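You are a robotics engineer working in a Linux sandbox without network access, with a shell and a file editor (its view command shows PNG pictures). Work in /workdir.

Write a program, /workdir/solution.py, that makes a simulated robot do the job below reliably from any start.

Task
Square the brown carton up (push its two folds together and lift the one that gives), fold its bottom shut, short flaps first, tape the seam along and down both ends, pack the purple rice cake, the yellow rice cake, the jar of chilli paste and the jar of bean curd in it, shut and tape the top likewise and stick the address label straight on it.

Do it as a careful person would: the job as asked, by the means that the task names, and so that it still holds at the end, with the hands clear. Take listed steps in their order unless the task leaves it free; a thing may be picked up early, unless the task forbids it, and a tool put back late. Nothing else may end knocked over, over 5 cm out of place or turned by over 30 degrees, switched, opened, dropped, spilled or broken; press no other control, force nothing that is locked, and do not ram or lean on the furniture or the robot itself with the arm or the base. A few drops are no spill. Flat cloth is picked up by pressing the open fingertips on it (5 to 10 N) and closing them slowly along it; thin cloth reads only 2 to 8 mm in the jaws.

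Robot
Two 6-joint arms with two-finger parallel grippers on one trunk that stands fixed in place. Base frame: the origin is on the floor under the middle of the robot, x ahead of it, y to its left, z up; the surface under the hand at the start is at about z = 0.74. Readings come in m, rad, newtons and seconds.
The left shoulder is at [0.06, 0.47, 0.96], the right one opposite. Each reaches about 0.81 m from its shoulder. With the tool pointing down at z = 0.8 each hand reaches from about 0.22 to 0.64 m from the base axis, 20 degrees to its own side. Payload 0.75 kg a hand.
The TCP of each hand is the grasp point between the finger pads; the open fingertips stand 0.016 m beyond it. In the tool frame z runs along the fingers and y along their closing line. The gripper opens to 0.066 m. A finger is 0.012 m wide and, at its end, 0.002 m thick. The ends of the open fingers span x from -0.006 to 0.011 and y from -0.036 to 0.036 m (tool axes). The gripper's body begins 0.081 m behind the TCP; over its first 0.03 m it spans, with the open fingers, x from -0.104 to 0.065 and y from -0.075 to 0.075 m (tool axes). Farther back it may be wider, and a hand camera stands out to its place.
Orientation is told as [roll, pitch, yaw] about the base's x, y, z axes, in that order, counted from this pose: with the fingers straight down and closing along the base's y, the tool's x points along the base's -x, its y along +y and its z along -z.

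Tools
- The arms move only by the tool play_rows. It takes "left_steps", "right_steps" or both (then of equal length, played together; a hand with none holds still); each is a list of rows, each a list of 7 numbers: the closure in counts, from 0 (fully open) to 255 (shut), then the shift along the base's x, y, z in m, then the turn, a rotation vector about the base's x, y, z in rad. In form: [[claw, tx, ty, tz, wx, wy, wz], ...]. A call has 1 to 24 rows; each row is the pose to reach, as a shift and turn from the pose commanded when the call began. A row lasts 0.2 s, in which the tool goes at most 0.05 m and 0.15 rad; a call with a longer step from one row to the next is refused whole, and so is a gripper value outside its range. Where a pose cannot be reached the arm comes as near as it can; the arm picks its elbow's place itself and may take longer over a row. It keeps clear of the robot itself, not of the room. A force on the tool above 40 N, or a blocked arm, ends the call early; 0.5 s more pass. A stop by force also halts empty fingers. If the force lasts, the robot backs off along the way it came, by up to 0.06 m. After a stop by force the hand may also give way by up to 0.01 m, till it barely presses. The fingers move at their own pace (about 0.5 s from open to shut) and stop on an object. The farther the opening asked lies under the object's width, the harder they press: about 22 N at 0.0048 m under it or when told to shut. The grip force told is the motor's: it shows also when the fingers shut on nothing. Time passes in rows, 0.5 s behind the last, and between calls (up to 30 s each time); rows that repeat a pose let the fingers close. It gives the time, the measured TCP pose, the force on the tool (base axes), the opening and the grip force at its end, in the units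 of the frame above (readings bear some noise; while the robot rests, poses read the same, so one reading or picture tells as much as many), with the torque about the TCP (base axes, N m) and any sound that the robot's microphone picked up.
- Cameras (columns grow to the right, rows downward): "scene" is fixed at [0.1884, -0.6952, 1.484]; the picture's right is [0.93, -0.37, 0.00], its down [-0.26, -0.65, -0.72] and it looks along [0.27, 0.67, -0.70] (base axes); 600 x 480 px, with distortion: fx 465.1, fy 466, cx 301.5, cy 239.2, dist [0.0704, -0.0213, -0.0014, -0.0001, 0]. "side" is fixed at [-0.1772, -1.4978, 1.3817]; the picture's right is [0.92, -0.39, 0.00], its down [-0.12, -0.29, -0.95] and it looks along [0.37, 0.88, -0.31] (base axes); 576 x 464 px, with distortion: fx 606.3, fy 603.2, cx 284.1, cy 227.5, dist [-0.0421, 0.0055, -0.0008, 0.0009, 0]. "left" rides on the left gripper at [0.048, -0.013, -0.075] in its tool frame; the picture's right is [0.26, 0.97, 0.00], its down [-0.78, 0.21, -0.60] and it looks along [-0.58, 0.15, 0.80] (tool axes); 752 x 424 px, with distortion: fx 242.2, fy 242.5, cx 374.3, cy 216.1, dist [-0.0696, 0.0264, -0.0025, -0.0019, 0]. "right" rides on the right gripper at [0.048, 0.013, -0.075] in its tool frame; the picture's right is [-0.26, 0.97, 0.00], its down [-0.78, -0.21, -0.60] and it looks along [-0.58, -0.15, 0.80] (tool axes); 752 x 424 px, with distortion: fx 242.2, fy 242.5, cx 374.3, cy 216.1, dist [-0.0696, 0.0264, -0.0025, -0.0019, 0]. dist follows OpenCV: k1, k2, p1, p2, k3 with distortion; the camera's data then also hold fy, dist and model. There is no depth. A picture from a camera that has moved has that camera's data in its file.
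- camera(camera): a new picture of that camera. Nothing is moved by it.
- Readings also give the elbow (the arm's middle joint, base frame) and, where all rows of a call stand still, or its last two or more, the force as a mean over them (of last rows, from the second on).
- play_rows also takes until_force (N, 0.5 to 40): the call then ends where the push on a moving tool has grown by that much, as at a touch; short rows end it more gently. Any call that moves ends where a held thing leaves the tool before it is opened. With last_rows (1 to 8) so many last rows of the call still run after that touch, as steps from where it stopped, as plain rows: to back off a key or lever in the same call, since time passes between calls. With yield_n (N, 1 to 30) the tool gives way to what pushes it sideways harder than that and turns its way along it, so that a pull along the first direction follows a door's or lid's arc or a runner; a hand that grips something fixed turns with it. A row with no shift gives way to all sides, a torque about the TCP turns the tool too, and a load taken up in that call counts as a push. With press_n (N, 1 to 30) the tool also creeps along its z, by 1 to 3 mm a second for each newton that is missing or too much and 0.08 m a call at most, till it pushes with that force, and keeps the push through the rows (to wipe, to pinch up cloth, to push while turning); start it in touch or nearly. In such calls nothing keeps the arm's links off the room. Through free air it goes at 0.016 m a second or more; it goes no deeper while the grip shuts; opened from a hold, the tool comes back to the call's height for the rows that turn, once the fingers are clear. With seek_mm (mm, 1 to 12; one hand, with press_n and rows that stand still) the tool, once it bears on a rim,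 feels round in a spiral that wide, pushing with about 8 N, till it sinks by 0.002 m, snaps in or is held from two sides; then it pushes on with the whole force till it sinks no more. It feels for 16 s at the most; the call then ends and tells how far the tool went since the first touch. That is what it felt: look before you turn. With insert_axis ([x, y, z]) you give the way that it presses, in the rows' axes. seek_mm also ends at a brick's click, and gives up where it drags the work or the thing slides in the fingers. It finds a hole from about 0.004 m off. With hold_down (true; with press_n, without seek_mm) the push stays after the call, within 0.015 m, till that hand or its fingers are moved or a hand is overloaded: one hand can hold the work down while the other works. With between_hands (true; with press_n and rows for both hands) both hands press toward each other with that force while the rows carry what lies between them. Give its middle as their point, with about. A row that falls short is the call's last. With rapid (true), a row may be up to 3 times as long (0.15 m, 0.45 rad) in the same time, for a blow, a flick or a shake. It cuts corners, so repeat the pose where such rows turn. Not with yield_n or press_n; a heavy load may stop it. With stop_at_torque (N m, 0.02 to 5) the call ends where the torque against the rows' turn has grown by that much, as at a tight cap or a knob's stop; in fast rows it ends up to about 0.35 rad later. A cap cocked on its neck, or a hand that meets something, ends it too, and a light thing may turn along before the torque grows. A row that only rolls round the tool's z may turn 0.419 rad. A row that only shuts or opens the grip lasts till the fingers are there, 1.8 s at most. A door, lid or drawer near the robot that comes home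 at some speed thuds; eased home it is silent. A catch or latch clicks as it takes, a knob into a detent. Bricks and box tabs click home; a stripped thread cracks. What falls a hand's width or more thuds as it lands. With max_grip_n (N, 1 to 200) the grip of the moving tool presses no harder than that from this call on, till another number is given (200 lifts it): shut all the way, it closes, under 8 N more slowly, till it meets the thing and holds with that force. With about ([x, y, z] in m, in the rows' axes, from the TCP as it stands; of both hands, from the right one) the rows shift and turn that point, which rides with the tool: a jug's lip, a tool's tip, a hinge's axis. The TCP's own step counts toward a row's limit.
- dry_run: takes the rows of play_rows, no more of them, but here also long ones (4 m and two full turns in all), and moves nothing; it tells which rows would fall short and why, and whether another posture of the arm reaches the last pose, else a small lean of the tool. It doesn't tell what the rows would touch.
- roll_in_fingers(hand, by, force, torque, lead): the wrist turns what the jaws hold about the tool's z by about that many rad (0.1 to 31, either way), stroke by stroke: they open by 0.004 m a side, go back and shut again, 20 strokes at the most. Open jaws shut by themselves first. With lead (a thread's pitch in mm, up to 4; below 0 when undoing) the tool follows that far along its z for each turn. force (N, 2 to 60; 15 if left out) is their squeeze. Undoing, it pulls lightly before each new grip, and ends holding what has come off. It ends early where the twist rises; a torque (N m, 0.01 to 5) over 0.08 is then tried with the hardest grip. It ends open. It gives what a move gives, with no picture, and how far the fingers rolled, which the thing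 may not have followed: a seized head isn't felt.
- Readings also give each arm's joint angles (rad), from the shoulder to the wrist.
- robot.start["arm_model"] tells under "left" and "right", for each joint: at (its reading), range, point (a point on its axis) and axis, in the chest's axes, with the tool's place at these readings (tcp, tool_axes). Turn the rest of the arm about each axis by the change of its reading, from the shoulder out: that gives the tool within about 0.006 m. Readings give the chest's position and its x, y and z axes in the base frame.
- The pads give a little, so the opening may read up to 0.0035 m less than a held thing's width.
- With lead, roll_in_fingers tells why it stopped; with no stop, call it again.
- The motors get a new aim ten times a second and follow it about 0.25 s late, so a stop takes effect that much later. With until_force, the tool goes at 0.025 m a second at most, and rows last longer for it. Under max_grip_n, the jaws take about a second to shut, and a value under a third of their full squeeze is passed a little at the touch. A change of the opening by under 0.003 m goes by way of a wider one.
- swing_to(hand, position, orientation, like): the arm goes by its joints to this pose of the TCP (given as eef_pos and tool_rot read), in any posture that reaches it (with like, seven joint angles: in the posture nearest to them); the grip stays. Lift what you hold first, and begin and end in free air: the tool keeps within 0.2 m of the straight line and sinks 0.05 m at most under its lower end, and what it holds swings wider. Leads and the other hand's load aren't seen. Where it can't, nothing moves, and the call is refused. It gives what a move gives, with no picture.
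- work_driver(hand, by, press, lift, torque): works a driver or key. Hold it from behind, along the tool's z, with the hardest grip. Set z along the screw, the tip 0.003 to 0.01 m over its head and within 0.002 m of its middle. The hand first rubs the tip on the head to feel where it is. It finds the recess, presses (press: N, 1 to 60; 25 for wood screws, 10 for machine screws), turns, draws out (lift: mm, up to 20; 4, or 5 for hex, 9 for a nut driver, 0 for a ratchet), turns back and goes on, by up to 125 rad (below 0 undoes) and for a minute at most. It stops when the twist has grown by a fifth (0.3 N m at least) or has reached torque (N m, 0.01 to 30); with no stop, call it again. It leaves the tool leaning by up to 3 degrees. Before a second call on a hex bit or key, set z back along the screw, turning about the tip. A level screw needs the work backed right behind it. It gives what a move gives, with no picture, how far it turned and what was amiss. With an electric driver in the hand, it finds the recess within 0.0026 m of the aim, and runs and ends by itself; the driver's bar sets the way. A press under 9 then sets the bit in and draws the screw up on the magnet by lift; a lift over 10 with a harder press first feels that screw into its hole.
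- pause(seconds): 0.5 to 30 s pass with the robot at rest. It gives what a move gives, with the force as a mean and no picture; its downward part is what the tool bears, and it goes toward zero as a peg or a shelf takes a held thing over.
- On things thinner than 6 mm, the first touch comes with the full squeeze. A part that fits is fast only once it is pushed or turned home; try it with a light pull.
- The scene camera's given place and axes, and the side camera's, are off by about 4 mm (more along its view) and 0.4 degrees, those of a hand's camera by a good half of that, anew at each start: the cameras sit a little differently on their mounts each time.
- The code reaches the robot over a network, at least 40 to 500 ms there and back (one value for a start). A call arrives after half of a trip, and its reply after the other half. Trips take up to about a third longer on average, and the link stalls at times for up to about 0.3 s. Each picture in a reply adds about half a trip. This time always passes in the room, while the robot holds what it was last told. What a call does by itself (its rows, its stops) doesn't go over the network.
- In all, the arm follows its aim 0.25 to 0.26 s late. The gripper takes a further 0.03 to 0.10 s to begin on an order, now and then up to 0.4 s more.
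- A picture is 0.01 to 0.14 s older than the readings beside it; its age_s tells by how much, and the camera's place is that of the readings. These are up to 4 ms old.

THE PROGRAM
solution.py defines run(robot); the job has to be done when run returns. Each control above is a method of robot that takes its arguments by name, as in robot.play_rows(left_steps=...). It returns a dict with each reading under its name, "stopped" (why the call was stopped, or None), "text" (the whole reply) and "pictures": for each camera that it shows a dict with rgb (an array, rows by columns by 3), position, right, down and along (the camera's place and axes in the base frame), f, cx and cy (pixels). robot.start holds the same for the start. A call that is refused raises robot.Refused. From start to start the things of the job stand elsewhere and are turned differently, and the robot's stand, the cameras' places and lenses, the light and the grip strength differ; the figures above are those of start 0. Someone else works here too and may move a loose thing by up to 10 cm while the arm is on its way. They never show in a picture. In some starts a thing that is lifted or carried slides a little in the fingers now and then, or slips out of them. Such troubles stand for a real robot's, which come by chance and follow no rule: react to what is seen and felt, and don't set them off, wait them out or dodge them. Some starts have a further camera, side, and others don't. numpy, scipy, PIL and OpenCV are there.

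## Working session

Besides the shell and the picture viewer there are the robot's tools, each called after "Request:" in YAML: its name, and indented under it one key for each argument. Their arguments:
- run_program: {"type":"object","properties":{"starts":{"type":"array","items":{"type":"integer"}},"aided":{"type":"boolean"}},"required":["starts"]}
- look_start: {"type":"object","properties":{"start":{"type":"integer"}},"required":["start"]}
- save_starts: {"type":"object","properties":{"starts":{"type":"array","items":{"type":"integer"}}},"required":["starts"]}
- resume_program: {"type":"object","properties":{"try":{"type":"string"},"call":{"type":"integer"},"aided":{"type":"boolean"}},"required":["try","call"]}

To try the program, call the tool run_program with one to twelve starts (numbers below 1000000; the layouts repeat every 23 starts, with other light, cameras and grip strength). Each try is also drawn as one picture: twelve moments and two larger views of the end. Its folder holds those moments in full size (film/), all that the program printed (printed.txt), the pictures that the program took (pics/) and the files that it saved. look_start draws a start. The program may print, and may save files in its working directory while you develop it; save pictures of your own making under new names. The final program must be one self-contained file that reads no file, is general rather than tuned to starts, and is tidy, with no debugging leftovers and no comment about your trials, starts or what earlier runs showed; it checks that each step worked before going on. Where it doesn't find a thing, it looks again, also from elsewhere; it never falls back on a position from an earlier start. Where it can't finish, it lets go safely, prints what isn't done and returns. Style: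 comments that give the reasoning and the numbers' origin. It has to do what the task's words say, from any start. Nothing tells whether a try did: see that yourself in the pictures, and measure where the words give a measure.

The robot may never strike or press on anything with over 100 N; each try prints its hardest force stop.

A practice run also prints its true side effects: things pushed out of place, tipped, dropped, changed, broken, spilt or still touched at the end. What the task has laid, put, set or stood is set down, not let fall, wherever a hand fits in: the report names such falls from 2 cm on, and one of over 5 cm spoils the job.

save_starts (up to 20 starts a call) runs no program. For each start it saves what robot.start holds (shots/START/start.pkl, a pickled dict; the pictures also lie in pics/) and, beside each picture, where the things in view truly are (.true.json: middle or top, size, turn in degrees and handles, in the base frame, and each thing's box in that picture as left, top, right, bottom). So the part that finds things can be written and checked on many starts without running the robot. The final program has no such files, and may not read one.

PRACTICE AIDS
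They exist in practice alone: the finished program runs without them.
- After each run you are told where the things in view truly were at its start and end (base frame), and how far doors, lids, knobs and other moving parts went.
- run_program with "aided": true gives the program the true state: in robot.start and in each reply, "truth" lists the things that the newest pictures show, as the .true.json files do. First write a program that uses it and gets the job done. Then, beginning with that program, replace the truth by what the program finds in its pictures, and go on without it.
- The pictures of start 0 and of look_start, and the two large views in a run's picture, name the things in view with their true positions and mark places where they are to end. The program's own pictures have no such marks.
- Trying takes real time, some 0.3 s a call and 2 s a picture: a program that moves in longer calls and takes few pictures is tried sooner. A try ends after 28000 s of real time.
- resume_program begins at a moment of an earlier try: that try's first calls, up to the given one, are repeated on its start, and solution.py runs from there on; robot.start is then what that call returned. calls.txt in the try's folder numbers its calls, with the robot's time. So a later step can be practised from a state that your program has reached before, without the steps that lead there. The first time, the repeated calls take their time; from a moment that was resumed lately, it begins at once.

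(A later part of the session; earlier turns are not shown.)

```bash
cd /workdir; cat src/room.py src/motion.py
```

```text
from sight import *

# Sizes in m, from the things' outlines in the pictures.
TABLE = 0.74
LENGTH, WIDTH, HEIGHT, FLAP, BOARD = 0.24, 0.17, 0.111, 0.086, 0.0035
FLAT = vec(LENGTH + WIDTH + 0.003, HEIGHT + 2 * FLAP, 0.01)
UPSIDE_DOWN, UPRIGHT = HEIGHT + FLAP, HEIGHT + BOARD      # the height of the rim above the table
JAR_RADIUS, JAR_HEIGHT = 0.026, 0.058
CAKE = vec(0.123, 0.05, 0.036)
LABEL, FEEDER = vec(0.114, 0.076, 0.001), vec(0.12, 0.112, 0.075)
# The gun's frame: x from the handle to the roller, y toward the blade, z up as it lies; the origin is
# in the middle of its outline, GUN_HEIGHT over the table.
GUN_HEIGHT = 0.029
HANDLE, ROLL, ROLLER, ROLLER_RADIUS = vec(-0.087, -0.0175, 0), vec(0.036, 0.0075, 0), vec(0.1415, -0.0505, 0), 0.012


class Place:
    """A spot on the table with axes: u along the thing, v across it to the left."""

    def __init__(self, x, y, yaw):
        self.values, self.yaw = vec(x, y, yaw), yaw
        self.centre, self.axes = vec(x, y, TABLE), turn(Z, yaw)
        self.u, self.v = self.axes.T[:2]

    def at(self, u=0.0, v=0.0, z=0.0):
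        return self.centre + self.axes @ vec(u, v, z)

    def local(self, points):
        return (points - self.centre) @ self.axes

    def moved(self, u=0.0, v=0.0, yaw=0.0):
        return Place(*self.at(u, v)[:2], self.yaw + yaw)

    def toward(self, other, t):
        return Place(*self.values + (other.values - self.values) * t)

    def near(self, other, distance, degrees):
        return np.linalg.norm(self.centre - other.centre) < distance and abs(wrap(self.yaw - other.yaw, 180)) < degrees

    def box(self, size, u=0.0, v=0.0, z=0.0):
        """A box that stands at the height z."""
        return box(self.at(u, v, z + size[2] / 2), self.axes, size)


def flat_shape(place):
    return [place.box(FLAT, z=0.004)]


def tube_shape(place, angle):
    """The carton on its side, its walls raised to the angle; the place is the middle of the lower wall."""
    c, s = cos_sin(angle)
    return [vec(*[place.at(u + top * c, v, top * s + z) for u in (-LENGTH / 2 - 0.002, LENGTH / 2 + 0.002)
                  for v in (-FLAT[1] / 2, FLAT[1] / 2) for top, z in ((0, 0), (WIDTH, BOARD))])]


def carton_shape(place, rim, short=(), long=()):
    """The carton with the angles of its upper flaps (0 up, 90 shut), first the one at -u or -v."""
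    parts = [place.box((LENGTH + BOARD, WIDTH + BOARD, rim))]
    for inward, half, size, hinge, angles in ((place.u, LENGTH / 2, WIDTH - 0.006, rim - 0.004, short),
                                              (place.v, WIDTH / 2, LENGTH - 0.002, rim, long)):
        for inward, angle in zip((inward, -inward), angles):
            along = -lean(-inward, angle)
            parts.append(box(place.at(z=hinge) - inward * half + along * FLAP / 2, frame(along, inward), (BOARD, size, FLAP)))
    return parts


def jar_shape(place):
    return [drum(place.centre, place.axes, ((0, 0.022), (0.005, JAR_RADIUS), (0.04, JAR_RADIUS), (JAR_HEIGHT, 0.025)))]


def cake_shape(place):
    """A pillow: rounded across, and thinner toward its ends."""
    c, s = cos_sin(np.arange(0, 360, 30))
    c, s = np.sign(c) * np.abs(c) ** 0.7, np.sign(s) * np.abs(s) ** 0.7
    rings = [np.column_stack([0 * c + end * u, c * across, s * up]) for end in (-1, 1)
             for u, across, up in ((0.55, 1, 1), (0.85, 0.85, 0.7), (1, 0.45, 0.2))]
    return [place.at(z=CAKE[2] / 2) + np.vstack(rings) * CAKE / 2 @ place.axes.T]


def gun_parts():
    """Handle, roll, the tape from the roll round the roller, its tail, and the plate, in the gun's frame."""
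    roll, roller = (drum(centre, np.eye(3), ((-0.024, radius), (0.024, radius)))
                    for centre, radius in ((ROLL, 0.055), (ROLLER, ROLLER_RADIUS)))
    web, tail = (np.vstack([roller, vec([x, y, -0.024], [x, y, 0.024])]) for x, y in ((0.08, 0.04), (0.131, -0.028)))
    plate = vec(*[(x, y, z) for x, y in ((-0.03, -0.03), (-0.03, 0.012), (0.15, -0.06), (0.135, -0.025))
                  for z in (-GUN_HEIGHT, -0.026)])
    return [box(HANDLE, np.eye(3), (0.133, 0.02, 0.031)), roll, web, tail, plate]


GUN = gun_parts()


def gun_shape(place):
    return [place.at(z=GUN_HEIGHT) + points @ place.axes.T for points in GUN]


def label_shape(place):
    return [place.box(LABEL, z=FEEDER[2] - LABEL[2] / 2)]


def feeder_shape(place):
    """The feeder with its label, whose middle is the place and whose free end points along -u."""
    return [place.box(FEEDER, u=0.026), *label_shape(place)]


def leaflet_shape(place):
    """The stand behind the middle of its foot: 0.41 m wide, 0.3 m long and leaning back by 30 degrees."""
    return [vec(*[place.at(u, v, z) for u, z in ((0, 0), (0.15, 0.26), (0.17, 0)) for v in (-0.205, 0.205)])]


def separation(first, second):
    """How far apart two lists of convex parts are, at the least."""
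    def beyond(part, points):
        faces = ConvexHull(part).equations
        return (points @ faces[:, :3].T + faces[:, 3]).min(axis=0).max()
    return min(max(beyond(a, b), beyond(b, a)) for a in first for b in second)


# Balls (x, y, z, radius) in the tool frame that cover the hand: its rail, its two cameras and its body.
HAND_BALLS = vec([0, -0.06, -0.1, 0.019], [0, 0.06, -0.1, 0.019], [0, -0.028, -0.105, 0.028], [0, 0.028, -0.105, 0.028],
                 [-0.087, 0, -0.116, 0.027], [-0.05, 0, -0.12, 0.02], [0.051, 0, -0.08, 0.02],
                 [0, 0, -0.14, 0.036], [0, 0, -0.2, 0.036])
# The same for a finger; its y counts from the pad.
FINGER_BALLS = vec([0.002, 0.002, 0.011, 0.006], [0, 0.005, -0.012, 0.009], [0, 0.008, -0.038, 0.015], [0, 0.01, -0.065, 0.02])
SLAB = box(vec(0, 0, 0.8575), np.eye(3), (0.41, 1.3, 0.055))      # the plate that carries both arms


def arm_shape(arm):
    """Boxes round the fingers, the hand and the forearm."""
    p, R, places, _ = arm.fk(arm.q)
    elbow, wrist = places[2:4]
    return [box(p - R[:, 2] * 0.03, R, (0.03, 0.09, 0.09)), box(p + R @ vec(-0.02, 0, -0.145), R, (0.17, 0.15, 0.13)),
            box((elbow + wrist) / 2, frame(wrist - elbow, X + Z), (0.06, 0.06, FOREARM + 0.06))]


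class Room:
    """What the arms have to keep clear of: convex parts by name."""

    def __init__(self):
        self.faces = {}
        self.put("slab", [SLAB])

    def plus(self, name, parts):
        """A copy of the room with one thing more, or in another place."""
        room = copy.copy(self)
        room.faces = dict(self.faces)
        room.put(name, parts)
        return room

    def put(self, name, parts):
        self.faces[name] = [ConvexHull(points).equations for points in parts]

    def drop(self, name):
        self.faces.pop(name, None)

    def distance(self, points, but=()):
        """How far each point is, at the least, from the nearest part."""
        return np.min([(points @ faces[:, :3].T + faces[:, 3]).max(axis=1)
                       for name, parts in self.faces.items() if name not in but for faces in parts], axis=0)

    def clearance(self, arm, q, gap=None, but=(), loaded=True):
        """The least distance between the room and the forearm, the hand or what it carries."""
        p, R, places, _ = arm.fk(q)
        finger = FINGER_BALLS + vec(0, (arm.gap if gap is None else gap) / 2, 0, 0)
        balls = np.vstack([HAND_BALLS, finger, finger * vec(1, -1, 1, 1), arm.carried[:None if loaded else 0]])
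        points = np.vstack([p + balls[:, :3] @ R.T, np.linspace(places[3], places[2], 6)[1:]])
        distance = np.minimum(self.distance(points, but), points[:, 2] - TABLE + 0.02)
        return (distance - np.append(balls[:, 3], [0.032] * 5)).min()

    def room_for(self, arm, ways, but=()):
        """The empty hand's least clearance at these way points; -1 if one is out of easy reach."""
        try:
            return min(self.clearance(arm, arm.posture(way, 0.12), way.gap, but, False) for way in ways)
        except Failed:
            return -1.0

    def route(self, arm, way, margin=0.03):
        """Postures from the arm's present one to the way point: up, across and down as far as needed."""
        start, end = arm.q_goal, arm.posture(arm.eased(way))

        def lifted(q, height):
            p, R, places, _ = arm.fk(q)
            wrist = places[3] + Z * height - arm.shoulder
            room = np.sqrt(max(0.585 ** 2 - wrist[2] ** 2, 0)) / np.hypot(*wrist[:2])
            return arm.nearest(p + Z * height - wrist * vec(1, 1, 0) * max(1 - room, 0), R, q) if height else q

        def least(a, b):
            count = int(np.abs(b - a).max() / 0.06) + 2
            return min(self.clearance(arm, q) for q in np.linspace(a, b, count))

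        def shortfall(a, b, *ends):
            """By how much the leg comes nearer to things than the margin, or than its fixed ends are."""
            return max(min([margin] + [self.clearance(arm, q) - 0.003 for q in ends]) - least(a, b), 0)

        heights = (0, 0.04, 0.08, 0.13, 0.19, 0.26)
        ups, downs = ([(h, top, shortfall(q, top, q)) for h in heights for top in [lifted(q, h)] if top is not None]
                      for q in (start, end))
        best = (np.inf, None)
        for (h0, q0, miss0), (h1, q1, miss1) in sorted(itertools.product(ups, downs), key=lambda pair: pair[0][0] + pair[1][0]):
            if miss0 + miss1 < best[0]:
                miss = miss0 + miss1 + shortfall(q0, q1, *[q for h, q in ((h0, q0), (h1, q1)) if not h])
                best = min(best, (miss + 0.002 * (h0 + h1) * (miss > 0), [start, q0, q1, end]), key=lambda entry: entry[0])
        self.miss = best[0]
        return best[1]
from room import *

# ---------------------------------------------------------------- moving

class Robot:
    """Moves both arms through way points, with the joints' give and friction allowed for."""

    def __init__(self, robot):
        self.robot, self.room = robot, Room()
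        self.left, self.right = Arm("left", robot.start), Arm("right", robot.start)
        self.arms = (self.left, self.right)

    def read(self, reply):
        for arm in self.arms:
            arm.read(reply)

    def note(self, thing, place):
        """Take note of where a thing now is; None if it has left the table."""
        thing.place = place
        if place:
            self.room.put(thing.name, thing.shape(place))
        else:
            self.room.drop(thing.name)

    def move(self, paths, step=0.03, swing=0.1, hold=0, **options):
        """Play the paths, at most `step` m and `swing` rad a row.

        Returns False where the robot stopped the move."""
        paths = listed(paths)
        ways = {arm: [arm.goal] for arm in paths}
        for targets in zip(*paths.values()):
            pairs = [(ways[arm][-1], target) for arm, target in zip(paths, targets)]
            count = int(np.ceil(max(max(np.linalg.norm(b.p - a.p) / step, np.linalg.norm(rotvec(b.R @ a.R.T)) / swing,
                                        np.linalg.norm(b.push - a.push) / 5, 1) for a, b in pairs)))
            for arm, (a, b) in zip(paths, pairs):
                ways[arm] += [a.toward(b, k / count) for k in range(1, count + 1)]
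        plans = {arm: arm.plan(ways[arm][1:] + ways[arm][-1:] * hold) for arm in paths}
        rows = self.split_long_rows(plans)
        calls = -(-len(rows) // 24)
        for part in np.array_split(np.arange(len(rows)), calls):
            steps = {arm.name + "_steps": [] for arm in paths}
            for k in part:
                for arm, (way, _, _, (p, R)) in zip(paths, rows[k]):
                    arm.gap = arm.gap if way.gap is None else way.gap
                    steps[arm.name + "_steps"].append([float(value) for value in (
                        255 * (1 - arm.gap / FULL_OPENING), *(p - arm.command[0]), *rotvec(R @ arm.command[1].T))])
            reply = self.robot.play_rows(**steps, **options)
            self.read(reply)
            for arm, row in zip(paths, rows[part[-1]]):
                arm.goal, arm.q_goal, arm.slack, arm.command = row
            if reply["stopped"]:
                for arm in self.arms:
                    arm.rebase()
            for arm in self.arms:
                # Everything that is carried is at least 0.02 m thick.
                if arm.held and arm.width < 0.008:
                    self.note(arm.held, Place(*arm.point(arm.load[1])[:2], arm.held.place.yaw))
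                    arm.empty()
                    raise Slipped("the %s hand lost what it held" % arm.name)
            if reply["stopped"]:
                return False
        return True

    @staticmethod
    def split_long_rows(plans):
        """Rows for all arms, with further ones put in where the commands lie too far apart."""
        rows, before = [], [arm.command for arm in plans]
        for row in zip(*plans.values()):
            count = int(np.ceil(max(max(np.linalg.norm(p - p0) / 0.048, np.linalg.norm(rotvec(R @ R0.T)) / 0.145, 1)
                                    for (p0, R0), (_, _, _, (p, R)) in zip(before, row))))
            for t in np.arange(1, count + 1) / count:
                rows.append([(*state, (p0 + (p - p0) * t, slerp(R0, R, t)))
                             for (p0, R0), (*state, (p, R)) in zip(before, row)])
            before = [entry[3] for entry in row]
        return rows

    def go(self, paths, within=None, **options):
        """A move through free air; with `within` (m) it is corrected until it is that near."""
        paths = listed(paths)
        if not self.move(paths, **options):
            raise Failed("a hand met something on its way")
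        for arm in paths:
            if arm.adrift:
                p, R = arm.command
                arm.command, arm.adrift = (p + arm.p - arm.goal.p, arm.R @ arm.goal.R.T @ R), False
                self.move({arm: arm.goal})
        for _ in range(3 if within else 0):
            off = [arm for arm in paths if np.linalg.norm(arm.behind()) > within]
            if not off:
                break
            for arm in off:
                if np.linalg.norm(arm.p - arm.goal.p) > 0.016:
                    raise Failed("the %s hand is held up on its way" % arm.name)
                error = arm.q_goal - arm.q
                if abs(arm.q[4]) < 0.3:
                    error[[3, 5]] = 0
                # A joint that stopped short needs a longer lead; one that overshot leads the other way.
                short = error * arm.slack > 0
                arm.bias = np.clip(arm.bias + error * np.where(short, 1.0, 0.5), -0.02, 0.02)
                arm.q_goal = arm.q_goal - error
            self.move({arm: arm.goal for arm in off})

    def grip(self, arm, gap, **options):
        self.move({arm: arm.goal.moved(gap=gap)}, hold=2, **options)

    def travel(self, ways, pace=1.0):
        """A wide move, {arm: way point}, by the joints and over whatever stands in between."""
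        for arm in self.arms:
            if arm not in ways:
                self.room.put("other arm", arm_shape(arm))
        routes = {arm: self.room.route(arm, way) for arm, way in ways.items()}
        self.room.drop("other arm")
        paths = {arm: [] for arm in ways}
        for leg in range(3):
            count = int(np.ceil(max(np.abs(q[leg + 1] - q[leg]).max() for q in routes.values()) / 0.2))
            for arm, q in routes.items():
                paths[arm] += [Way(*arm.fk(between)[:2]) for between in np.linspace(q[leg], q[leg + 1], count + 1)[1:]]
                arm.bias = np.zeros(6)
        self.go({arm: paths[arm][:-1] + [way] for arm, way in ways.items()}, step=0.045 * pace, swing=0.14 * pace)

    def bear(self, ways, reach):
        """Press on surfaces whose places are known only within `reach`, with the way points' pushes.

        A soft arm comes to rest on the surface whatever it was told, so its way point is moved to
        there until the two agree. Returns, for each arm, how far along its push the way point went."""
        shifts = dict.fromkeys(ways, 0.0)
        for _ in range(6):
            self.move({arm: way.moved(unit(way.push) * shifts[arm]) for arm, way in ways.items()}, step=0.006)
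            ahead = {arm: -arm.behind() @ unit(way.push) for arm, way in ways.items()}
            shifts = {arm: shifts[arm] + ahead[arm] for arm in ways}
            if max(map(abs, shifts.values())) > reach:
                break
            if max(map(abs, ahead.values())) < 0.003:
                return shifts
        raise Failed("a hand finds nothing to bear on")

    def withdraw(self):
        """Both hands stop pushing and come back along their fingers and up; empty ones open a little first."""
        def back(arm, distance, up):
            return Way(arm.p - arm.R[:, 2] * distance + Z * up, arm.R, gap=None if arm.held else max(arm.gap, 0.03))

        for arm in self.arms:
            for paths in ([back(arm, 0, 0)] * 3, [back(arm, 0.03, 0.01), back(arm, 0.05, 0.06)]):
                try:
                    self.move({arm: paths}, step=0.015)
                except Failed:
                    break
```

```bash
cd /workdir; cat src/eyes.py src/goods.py
```

```text
from motion import *

# ---------------------------------------------------------------- finding things

CELL = 0.004
GRID = np.stack(np.meshgrid(np.arange(0.05, 0.95, CELL), np.arange(-0.8, 0.7, CELL), TABLE, indexing="ij"), -1)[:, :, 0]


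def oblong(length, width, u0=0.0, v0=0.0, hollow=None):
    """A region in a thing's own axes; with `hollow` only a rim of that width."""
    def region(u, v):
        depth = np.minimum(length / 2 - np.abs(u - u0), width / 2 - np.abs(v - v0))
        return (depth > 0) & (depth < (hollow or 1))
    return region


def ring(inner, outer, u0=0.0, v0=0.0):
    return lambda u, v: np.abs(np.hypot(u - u0, v - v0) - (inner + outer) / 2) <= (outer - inner) / 2


class Thing:
    """Something on the table: what it looks like and where it was last seen.

    Its patches (colours, height, region, weight) serve the search; its outline, in `colours`
    against what is `behind` it, serves the fit."""

    def __init__(self, name, shape, colours, patches, yaws=(0,), convex=True, behind=(GREEN,), face=None):
        self.name, self.shape, self.colours, self.patches, self.yaws = name, shape, colours, patches, yaws
        self.convex, self.behind, self.face = convex, behind, face or shape
        self.place = None

    def search(self, views, others=(), within=None):
        """The place at which the patches best match the pictures laid over the table, if any does.

        A pixel counts for a patch where it has the patch's colour, and against it where the table shows."""
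        free = [~view.silhouette(others, 2) if others else True for view in views]
        maps = []
        for colours, height, _, _ in self.patches:
            votes = np.array([view.sample((view.shows(*colours) & clear) * 1 - (view.shows(GREEN) & (GREEN not in colours)),
                                          GRID + Z * height) for view, clear in zip(views, free)])
            voters = len(views) if GREEN in colours else np.maximum(np.abs(votes).sum(axis=0), 1)
            maps.append((votes.sum(axis=0) / voters).astype(np.float32))
        near = np.linalg.norm(GRID - self.place.centre, axis=2) < within if within else True
        steps = np.arange(-66, 67) * CELL
        offsets = np.stack(np.meshgrid(steps, steps, 0.0, indexing="ij"), -1)[:, :, 0]
        best, place = 0.0, None
        for yaw in self.yaws:
            u, v, _ = np.moveaxis(offsets @ turn(Z, yaw), -1, 0)
            scores = []
            for evidence, (_, _, region, weight) in zip(maps, self.patches):
                kernel = region(u, v).astype(np.float32)
                scores.append(cv2.filter2D(evidence, -1, kernel / kernel.sum(), borderType=cv2.BORDER_CONSTANT) * weight)
            # The first patch has to be there: at least a quarter of it.
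            score = np.where(near & (scores[0] > 0.25 * self.patches[0][3]), sum(scores), 0)
            if score.max() > best:
                best, place = score.max(), Place(*GRID.reshape(-1, 3)[score.argmax(), :2], yaw)
        return place

    def fit(self, views, place, others=(), trusted=None):
        outlines = outlines_of(views, self.face(place), self.colours, others, self.convex, self.behind)
        return Fit(lambda *values: self.face(Place(*values)), place.values, (0.02, 0.02, 15), outlines, trusted)


def outlines_of(views, parts, colours, others=(), convex=False, behind=(GREEN,), slack=0.015):
    """In each picture the border of the coloured pieces that lie mostly where the parts are expected."""
    outlines = []
    for view in views:
        distance = np.linalg.norm(np.vstack(parts).mean(axis=0) - view.position)
        expected = view.silhouette(parts, slack * view.f / distance)
        mask = view.shows(*colours) & ~(view.silhouette(others, 2) if others else np.False_)
        # Closing joins across creases and gaps; opening takes off the fringes of other things.
        pieces = [piece for piece in blobs(grow(grow(grow(grow(mask, -1), 3), -4), 2), 25)
                  if (piece & expected).sum() > 0.6 * piece.sum()]
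        if pieces:
            mask = grow(np.any(pieces, axis=0), 1) & mask | np.any(pieces, axis=0)
            if convex:
                hull = cv2.convexHull(np.argwhere(mask)[:, ::-1].astype(np.int32))
                mask = cv2.fillConvexPoly(np.zeros(mask.shape, np.uint8), hull, 1) > 0
            outlines.append(view.outline(mask, behind))
    return outlines


def cake(name, colour):
    """A band of print runs round its middle, so the ends count most."""
    return Thing(name, cake_shape, (colour,), [((colour,), 0.022, oblong(0.112, 0.04), 0.5),
                                               ((colour,), 0.022, oblong(0.026, 0.036, 0.043), 0.5),
                                               ((colour,), 0.022, oblong(0.026, 0.036, -0.043), 0.5),
                                               ((GREEN,), 0.015, oblong(0.16, 0.09, hollow=0.012), 0.3)], range(-90, 90, 10))


def jar(name, colour):
    return Thing(name, jar_shape, (colour,), [((colour,), JAR_HEIGHT, ring(0, 0.021), 1),
                                              ((GREEN,), JAR_HEIGHT, ring(0.03, 0.04), 0.5)])


def things_of_the_job():
    """In the order of the search: what is found first hides its colours from the later ones."""
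    return [
        Thing("flat carton", flat_shape, (BROWN,), [((BROWN,), 0.012, oblong(0.4, 0.27), 1),
                                                    ((GREEN,), 0.005, oblong(0.46, 0.33, hollow=0.02), 0.5)],
              range(-135, -44, 5)),
        Thing("tape gun", gun_shape, (RED, ORANGE), [((ORANGE,), 0.053, ring(0.04, 0.053, *ROLL[:2]), 1),
                                                     ((RED,), 0.053, ring(0, 0.034, *ROLL[:2]), 1),
                                                     ((RED,), 0.04, oblong(0.125, 0.018, *HANDLE[:2]), 1)],
              range(-180, 180, 6), convex=False),
        cake("purple rice cake", PURPLE), cake("yellow rice cake", YELLOW),
        jar("jar of chilli paste", RED), jar("jar of bean curd", YELLOW),
        Thing("leaflet", leaflet_shape, (), [((LIGHT,), 0.015, oblong(0.03, 0.39, 0.02), 1),
                                             ((GREEN,), 0, oblong(0.03, 0.41, -0.02), 1),
                                             ((CREAM, BROWN), 0.13, oblong(0.08, 0.39, 0.08), 3)], range(-40, 41, 4)),
        Thing("label feeder", feeder_shape, (LIGHT,), [((LIGHT,), FEEDER[2], oblong(0.108, 0.07), 1),
                                                       ((DARK,), FEEDER[2], oblong(0.115, 0.108, 0.026, hollow=0.014), 1),
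                                                       ((GREEN,), 0.04, oblong(0.23, 0.2, 0.015, hollow=0.02), 0.7)],
              range(-60, 61, 6), convex=False, behind=(GREEN, DARK), face=label_shape)]


class Carton:
    """The squared carton: its place, the height of its rim and the angles of its upper flaps."""

    def __init__(self, place, rim):
        self.place, self.rim, self.short, self.long = place, rim, (0, 0), (0, 0)

    def shape(self, x, y, yaw, *angles):
        return carton_shape(Place(x, y, yaw), self.rim, angles[:2], angles[2:])

    @property
    def values(self):
        return vec(*self.place.values, *self.short, *self.long)

    def at(self, u=0.0, v=0.0, z=0.0):
        """A point counted from the middle of the rim."""
        return self.place.at(u, v, self.rim + z)


class Worker(Robot):
    """The robot with its cameras and what it knows of the things."""

    def __init__(self, robot):
        super().__init__(robot)
        self.casts = {name: colour_cast(picture["rgb"]) for name, picture in robot.start["pictures"].items()}
        self.scene_error = np.zeros(6)
        self.things = {thing.name: thing for thing in things_of_the_job()}
        self.flat, self.gun, *_, self.leaflet, self.feeder = self.things.values()
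        self.goods = [thing for name, thing in self.things.items() if "cake" in name or "jar" in name]
        self.table = self.plan = self.tube = self.carton = None

    def view(self, name, arm=None):
        return View(self.robot.camera(camera=name)["pictures"][name], self.casts[name], arm)

    def look(self, *arms):
        """Pictures from the scene camera and from these hands."""
        return [self.view("scene").corrected(self.scene_error)] + [self.view(arm.name, arm) for arm in arms]

    def gaze(self, arm, target, toward, pitch, distance):
        """A way point from which the hand's camera has the target in the clear strip beside the fingers.

        The hand leans by `pitch` toward the level direction, or further if it has no room like that."""
        toward = unit(toward * vec(1, 1, 0))
        point = vec(0.048, -0.013 * arm.side, -0.075) + vec(-0.3, 0.12 * arm.side, 1) * (distance + 0.075)
        ways = [Way(target, frame(lean(toward, pitch + more), -toward), point, gap=FULL_OPENING) for more in (0, 7, -7, 14, 21, 28)]
        return max(ways, key=lambda way: min(self.room.room_for(arm, [way]), 0.03))

    def alike(self, thing):
        """The parts of other things that could be mistaken for this one."""
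        colours = set(thing.patches[0][0] + thing.colours) if thing.colours else {BROWN}
        return [part for other in self.things.values() if other is not thing and other.place
                and colours & set(other.colours) for part in other.shape(other.place)]

    def find(self, thing, views, within=None, trusted=None):
        """Search the pictures for the thing and fit its outline. Returns the fit, or None if it doesn't show."""
        others = self.alike(thing)
        place = thing.search(views, others, within)
        if place is None:
            return None
        if thing.colours:
            fit = thing.fit(views, place, others, trusted)
            if fit.support < 25 or fit.agreement < 0.5:
                return None
            place = Place(*fit.values)
        self.note(thing, place)
        return fit if thing.colours else True

    def survey(self):
        """Look over the table, from further poses until everything has been found."""
        views = [View(self.robot.start["pictures"]["scene"], self.casts["scene"])]
        for count, (x, y, pitch, yaw) in enumerate(((0.27, 0.16, -3, -15), (0.33, 0.37, -3, -20), (0.42, 0.25, -12, 0),
                                                    (0.3, 0.15, 10, 30), (0.4, 0.45, 15, -45))):
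            self.travel({arm: Way(vec(x, y * arm.side, 1.13), turn(Z, yaw * arm.side) @ turn(Y, -pitch) @ DOWN, gap=FULL_OPENING)
                         for arm in self.arms})
            views += [self.view(arm.name, arm) for arm in self.arms]
            views += [self.view("scene")] if count % 2 else []
            fit = count and self.find(self.flat, views)
            if not fit:
                continue
            # The large carton shows how each camera is off, so the small things agree between the pictures.
            aligned = [fit.corrected(view) for view in views]
            self.scene_error = fit.errors.get("scene", self.scene_error)
            for thing in self.things.values():
                if thing is not self.flat:
                    self.note(thing, None)
            missing = [thing.name for thing in self.things.values() if thing is not self.flat and not self.find(thing, aligned)]
            if set(missing) <= {"leaflet"}:
                green = blobs(grow(np.any([view.sample(view.shows(GREEN), GRID, False) for view in aligned], axis=0), -2), 1000)
                self.table = ConvexHull(GRID[np.any(green, axis=0)][:, :2]).equations
                return
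        raise Failed("not everything was found on the table")

    def on_table(self, points):
        """How far the outermost point lies within the table's edge."""
        return -(points[:, :2] @ self.table[:, :2].T + self.table[:, 2]).max()

    def find_again(self, thing, arm):
        """Look for a thing that is not where it was: round its last place first, then over the whole table."""
        for x, y, within in ((*thing.place.centre[:2], 0.18), (0.4, 0.3 * arm.side, None), (0.55, 0.1 * arm.side, None),
                             (0.3, 0.05 * arm.side, None)):
            target = vec(np.clip(x, 0.3, 0.58), y, TABLE)
            self.travel({arm: self.gaze(arm, target, target - arm.shoulder, 5, 0.3)})
            if self.find(thing, self.look(arm), within):
                return
        raise Failed("the %s is nowhere to be seen" % thing.name)

    def stand_back(self, target):
        """Both hands go where their cameras see the target from either side; returns the pictures."""
        self.travel({arm: self.gaze(arm, target, X * 0.5 - Y * arm.side, 20, 0.27) for arm in self.arms})
        return self.look(*self.arms)

    def rest(self, *arms):
        self.travel({arm: Way(vec(0.3, 0.4 * arm.side, 1.08), DOWN, gap=FULL_OPENING) for arm in arms})

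    def fit_carton(self, views, shape, guess, spread, trusted=None):
        """Fit a shape of the carton; if it isn't where it was, search from places round about."""
        gun = gun_shape(self.gun.place) if self.gun.place else ()
        best = None
        for dx, dy in ((0, 0), (0.06, 0), (-0.06, 0), (0, 0.06), (0, -0.06)):
            start = vec(guess[0] + dx, guess[1] + dy, *guess[2:])
            fit = Fit(shape, start, spread, outlines_of(views, shape(*start), (BROWN, ORANGE), gun), trusted)
            best = max(best or fit, fit, key=lambda fit: fit.support * fit.agreement)
            if best.support > 60 and best.agreement > 0.75:
                break
        if best.support < 40 or best.agreement < 0.65:
            raise Failed("the carton does not look as it should")
        self.room.put("carton", best.parts)
        return best

    def expect(self, **changes):
        """Take note of what has been done to the carton."""
        vars(self.carton).update(changes)
        self.room.put("carton", self.carton.shape(*self.carton.values))

    def align_on_carton(self, views, hidden, behind=(GREEN,)):
        """The pictures with their cameras set right by the outline of the shut carton, of which a part is hidden."""
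        def shut(*values):
            return carton_shape(Place(*values), self.carton.rim + BOARD / 2)

        guess = self.carton.place.values
        fit = Fit(shut, guess, (0.008, 0.008, 3), outlines_of(views, shut(*guess), (BROWN, ORANGE), hidden, behind=behind))
        if fit.support < 60:
            raise Failed("the carton does not show")
        self.expect(place=Place(*fit.values))
        return [fit.corrected(view) for view in views]

    def see_carton(self, views=None, trusted=None):
        """Measure the carton's place and flaps; without pictures given, from poses that suit."""
        carton = self.carton
        if views is None:
            views = self.stand_back(carton.at(z=-0.02))
        fit = self.fit_carton(views, carton.shape, carton.values, (0.02, 0.02, 5, 8, 8, 8, 8), trusted)
        carton.place, carton.short, carton.long = Place(*fit.values[:3]), fit.values[3:5], fit.values[5:]
        return fit
from eyes import *

# ---------------------------------------------------------------- where the work is done


class Plan:
    """The carton's places during the job.

    They lie where both arms reach with bent wrists, and as far to the right as the feeder demands.
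    For taping the seam runs at a slant, so that the gun passes the arms' plate at its near end."""

    def __init__(self, w):
        feeder, gun = feeder_shape(w.feeder.place), gun_shape(w.gun.place)
        neighbours = [(gun, 0.055), (feeder, 0.05)] + [(leaflet_shape(w.leaflet.place), 0.015)] * bool(w.leaflet.place)
        self.gun = None

        def first_clear(places, margin):
            gaps = [min(separation([place.box((LENGTH, WIDTH, UPSIDE_DOWN))], feeder), margin) for place in places]
            return places[int(np.argmax(gaps))]

        def flat_fits(place):
            """A finger has to get in beside each fold; moving the carton less is better."""
            gaps = [separation(flat_shape(place), parts) - margin for parts, margin in neighbours]
            return min(*gaps, 0) - 0.05 * np.linalg.norm(place.centre[:2] - (0.445, -0.13))

        shifts = np.arange(0, 0.071, 0.005)
        self.flat = max((Place(x, y, -90) for x in (0.435, 0.445) for y in np.arange(-0.22, -0.07, 0.005)), key=flat_fits)
        self.squared = first_clear([Place(0.43, -0.12 - shift, -90) for shift in shifts], 0.135)
        self.standing = first_clear([Place(0.39, -0.08 - shift, -90) for shift in shifts], 0.06)
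        self.taping = first_clear([Place(0.382 - shift / 5, -0.07 - shift, -31 - 50 * shift) for shift in shifts], 0.05)
        self.packing = first_clear([Place(0.4 - shift / 5, -0.025 - shift, -32 - 100 * shift) for shift in shifts], 0.035)

    def kept_free(self, flat):
        """The space that the carton and the left hand beside it need, the flat carton's way included."""
        return [np.vstack(flat_shape(flat) + flat_shape(self.flat)), self.flat.box((0.08, 0.09, 0.1), u=-FLAT[0] / 2),
                self.squared.box((0.24, 0.12, 0.1), u=-LENGTH / 2), self.standing.box((LENGTH + 0.04, WIDTH + 0.04, 0.1)),
                *(place.box((LENGTH + 0.04, WIDTH + 0.05, 0.1)) for place in (self.taping, self.packing))]


# ---------------------------------------------------------------- the goods

def is_jar(thing):
    return thing.shape is jar_shape


class Grasp:
    """The left hand's fingers astride one of the goods, leaning by `pitch` toward the heading `yaw`."""

    def __init__(self, thing, place, yaw, pitch):
        self.yaw, self.pitch = yaw, pitch
        toward = turn(Z, yaw) @ X
        # A cake is held beyond its middle, so that the hand stays clear of the carton's near end.
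        at = place.at(z=0.04) if is_jar(thing) else place.at(z=0.021) + toward * 0.012
        self.way = Way(at, frame(lean(toward, pitch), -toward), gap=FULL_OPENING)

    def back(self, distance):
        return self.way.moved(-self.way.R[:, 2] * distance, gap=FULL_OPENING)


def packing_pitch(thing):
    """The lean that lets the hand's body pass over the carton's flaps while the thing stands level in it."""
    return 30 if is_jar(thing) else 15


def best_grasp(w, room, thing, place, pitches):
    """The grasp with the most room round the hand, and that room."""
    outward = heading(place.centre - w.left.shoulder)
    best = (-np.inf, None, -1.0)
    for pitch in pitches:
        for yaw in outward + np.arange(-120, 121, 15) if is_jar(thing) else (place.yaw, place.yaw + 180):
            grasp = Grasp(thing, place, yaw, pitch)
            ways = [grasp.back(distance) for distance in (0, 0.03, 0.07)] + [grasp.way.moved(Z * 0.05)]
            clear = room.room_for(w.left, ways, [thing.name])
            score = min(clear, 0.015) - 1e-5 * abs(wrap(yaw - outward)) - 1e-4 * abs(pitch - pitches[0])
            best = max(best, (score, grasp, clear), key=lambda entry: entry[0])
    return best[1:]


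def room_when_packed(w, thing, place):
    """The room round the hand that takes the thing from this place when the carton stands open."""
    room = w.room.plus("carton", carton_shape(w.plan.packing, UPRIGHT, (0, 0), (-30, -30)))
    for gone in (w.flat, *w.goods[:w.goods.index(thing)]):
        room.drop(gone.name)
    return best_grasp(w, room, thing, place, (packing_pitch(thing),))[1]


def pick(w, thing, pitches):
    """Take one of the goods, after a last look from just in front of it. Returns the grasp."""
    left = w.left
    for _ in range(5):
        planned = thing.place
        grasp, clear = best_grasp(w, w.room, thing, planned, pitches)
        if clear < -0.004:
            raise Failed("the fingers have no room round the %s" % thing.name)
        w.travel({left: grasp.back(0.07)})
        if not w.find(thing, [w.view("left", left)], 0.05, left):
            w.find_again(thing, left)
            continue
        if not thing.place.near(planned, 0.025, 180 if is_jar(thing) else 15):
            continue
        turned = 0 if is_jar(thing) else wrap(thing.place.yaw - planned.yaw, 180)
        grasp = Grasp(thing, thing.place, grasp.yaw + turned, grasp.pitch)
        w.go({left: grasp.back(0.05)}, within=0.002)
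        if w.move({left: grasp.way}, step=0.015) and left.behind() @ grasp.way.R[:, 2] < 0.01:
            w.grip(left, 0.0)
            if 0.042 < left.width < 0.058:
                points = (thing.shape(thing.place)[0][::3] - grasp.way.p) @ grasp.way.R
                left.carry(thing, 2.2, points.mean(axis=0), points)
                w.room.drop(thing.name)
                w.go({left: grasp.way.moved(Z * 0.05)}, step=0.02)
                return grasp
            w.grip(left, FULL_OPENING)
        w.go({left: grasp.back(0.07)})
    raise Failed("the %s could not be gripped" % thing.name)


def free_spot(w, thing, pitch):
    """A place on the table, out of the way, from which the thing can be packed later; and the grasp there."""
    busy = w.plan.kept_free(w.flat.place or w.plan.flat)
    others = [part for other in (*w.goods, w.feeder) if other is not thing and other.place for part in other.shape(other.place)]
    crowd = Room().plus("others", others).plus("work", busy)
    spots = []
    for x, y, yaw in itertools.product(np.arange(0.3, 0.65, 0.02), np.arange(0.14, 0.62, 0.02), (0,) if is_jar(thing) else range(-90, 90, 30)):
        place = Place(x, y, yaw)
        points = thing.shape(place)[0]
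        if w.on_table(points) > 0.03:
            spots.append((min(crowd.distance(points).min(), 0.045) - 0.03 * np.hypot(x - 0.42, y - 0.3), place))
    for _, place in sorted(spots, key=lambda spot: -spot[0])[:300]:
        grasp, clear = best_grasp(w, w.room, thing, place, (pitch,))
        if clear > 0.012 and room_when_packed(w, thing, place) > 0.018:
            return place, grasp
    raise Failed("there is no room to set the %s down" % thing.name)


def set_aside(w, thing, pitch):
    """Set what the left hand holds down on a free spot."""
    left = w.left
    place, grasp = free_spot(w, thing, pitch)
    w.travel({left: grasp.way.moved(Z * 0.05)}, pace=0.7)
    w.move({left: grasp.way.moved(-Z * 0.001)}, step=0.012)
    left.empty()
    w.grip(left, FULL_OPENING)
    w.note(thing, place)
    w.go({left: grasp.back(0.07)})


def move_aside(w, thing):
    first = packing_pitch(thing)
    set_aside(w, thing, pick(w, thing, (first, 15, 0, -15, -30, 45)).pitch)


def clear_the_place(w):
    """Goods that would be in the carton's way, or out of reach beside it, go further left; the freest first."""
    w.plan = w.plan or Plan(w)
    busy = w.plan.kept_free(w.flat.place)
    for _ in range(2 * len(w.goods)):
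        in_the_way = [thing for thing in w.goods if separation(thing.shape(thing.place), busy) < 0.008
                      or room_when_packed(w, thing, thing.place) < 0.008]
        if not in_the_way:
            return
        move_aside(w, max(in_the_way, key=lambda thing: best_grasp(w, w.room, thing, thing.place, (15, -15))[1]))
    raise Failed("the goods could not be cleared away")
```

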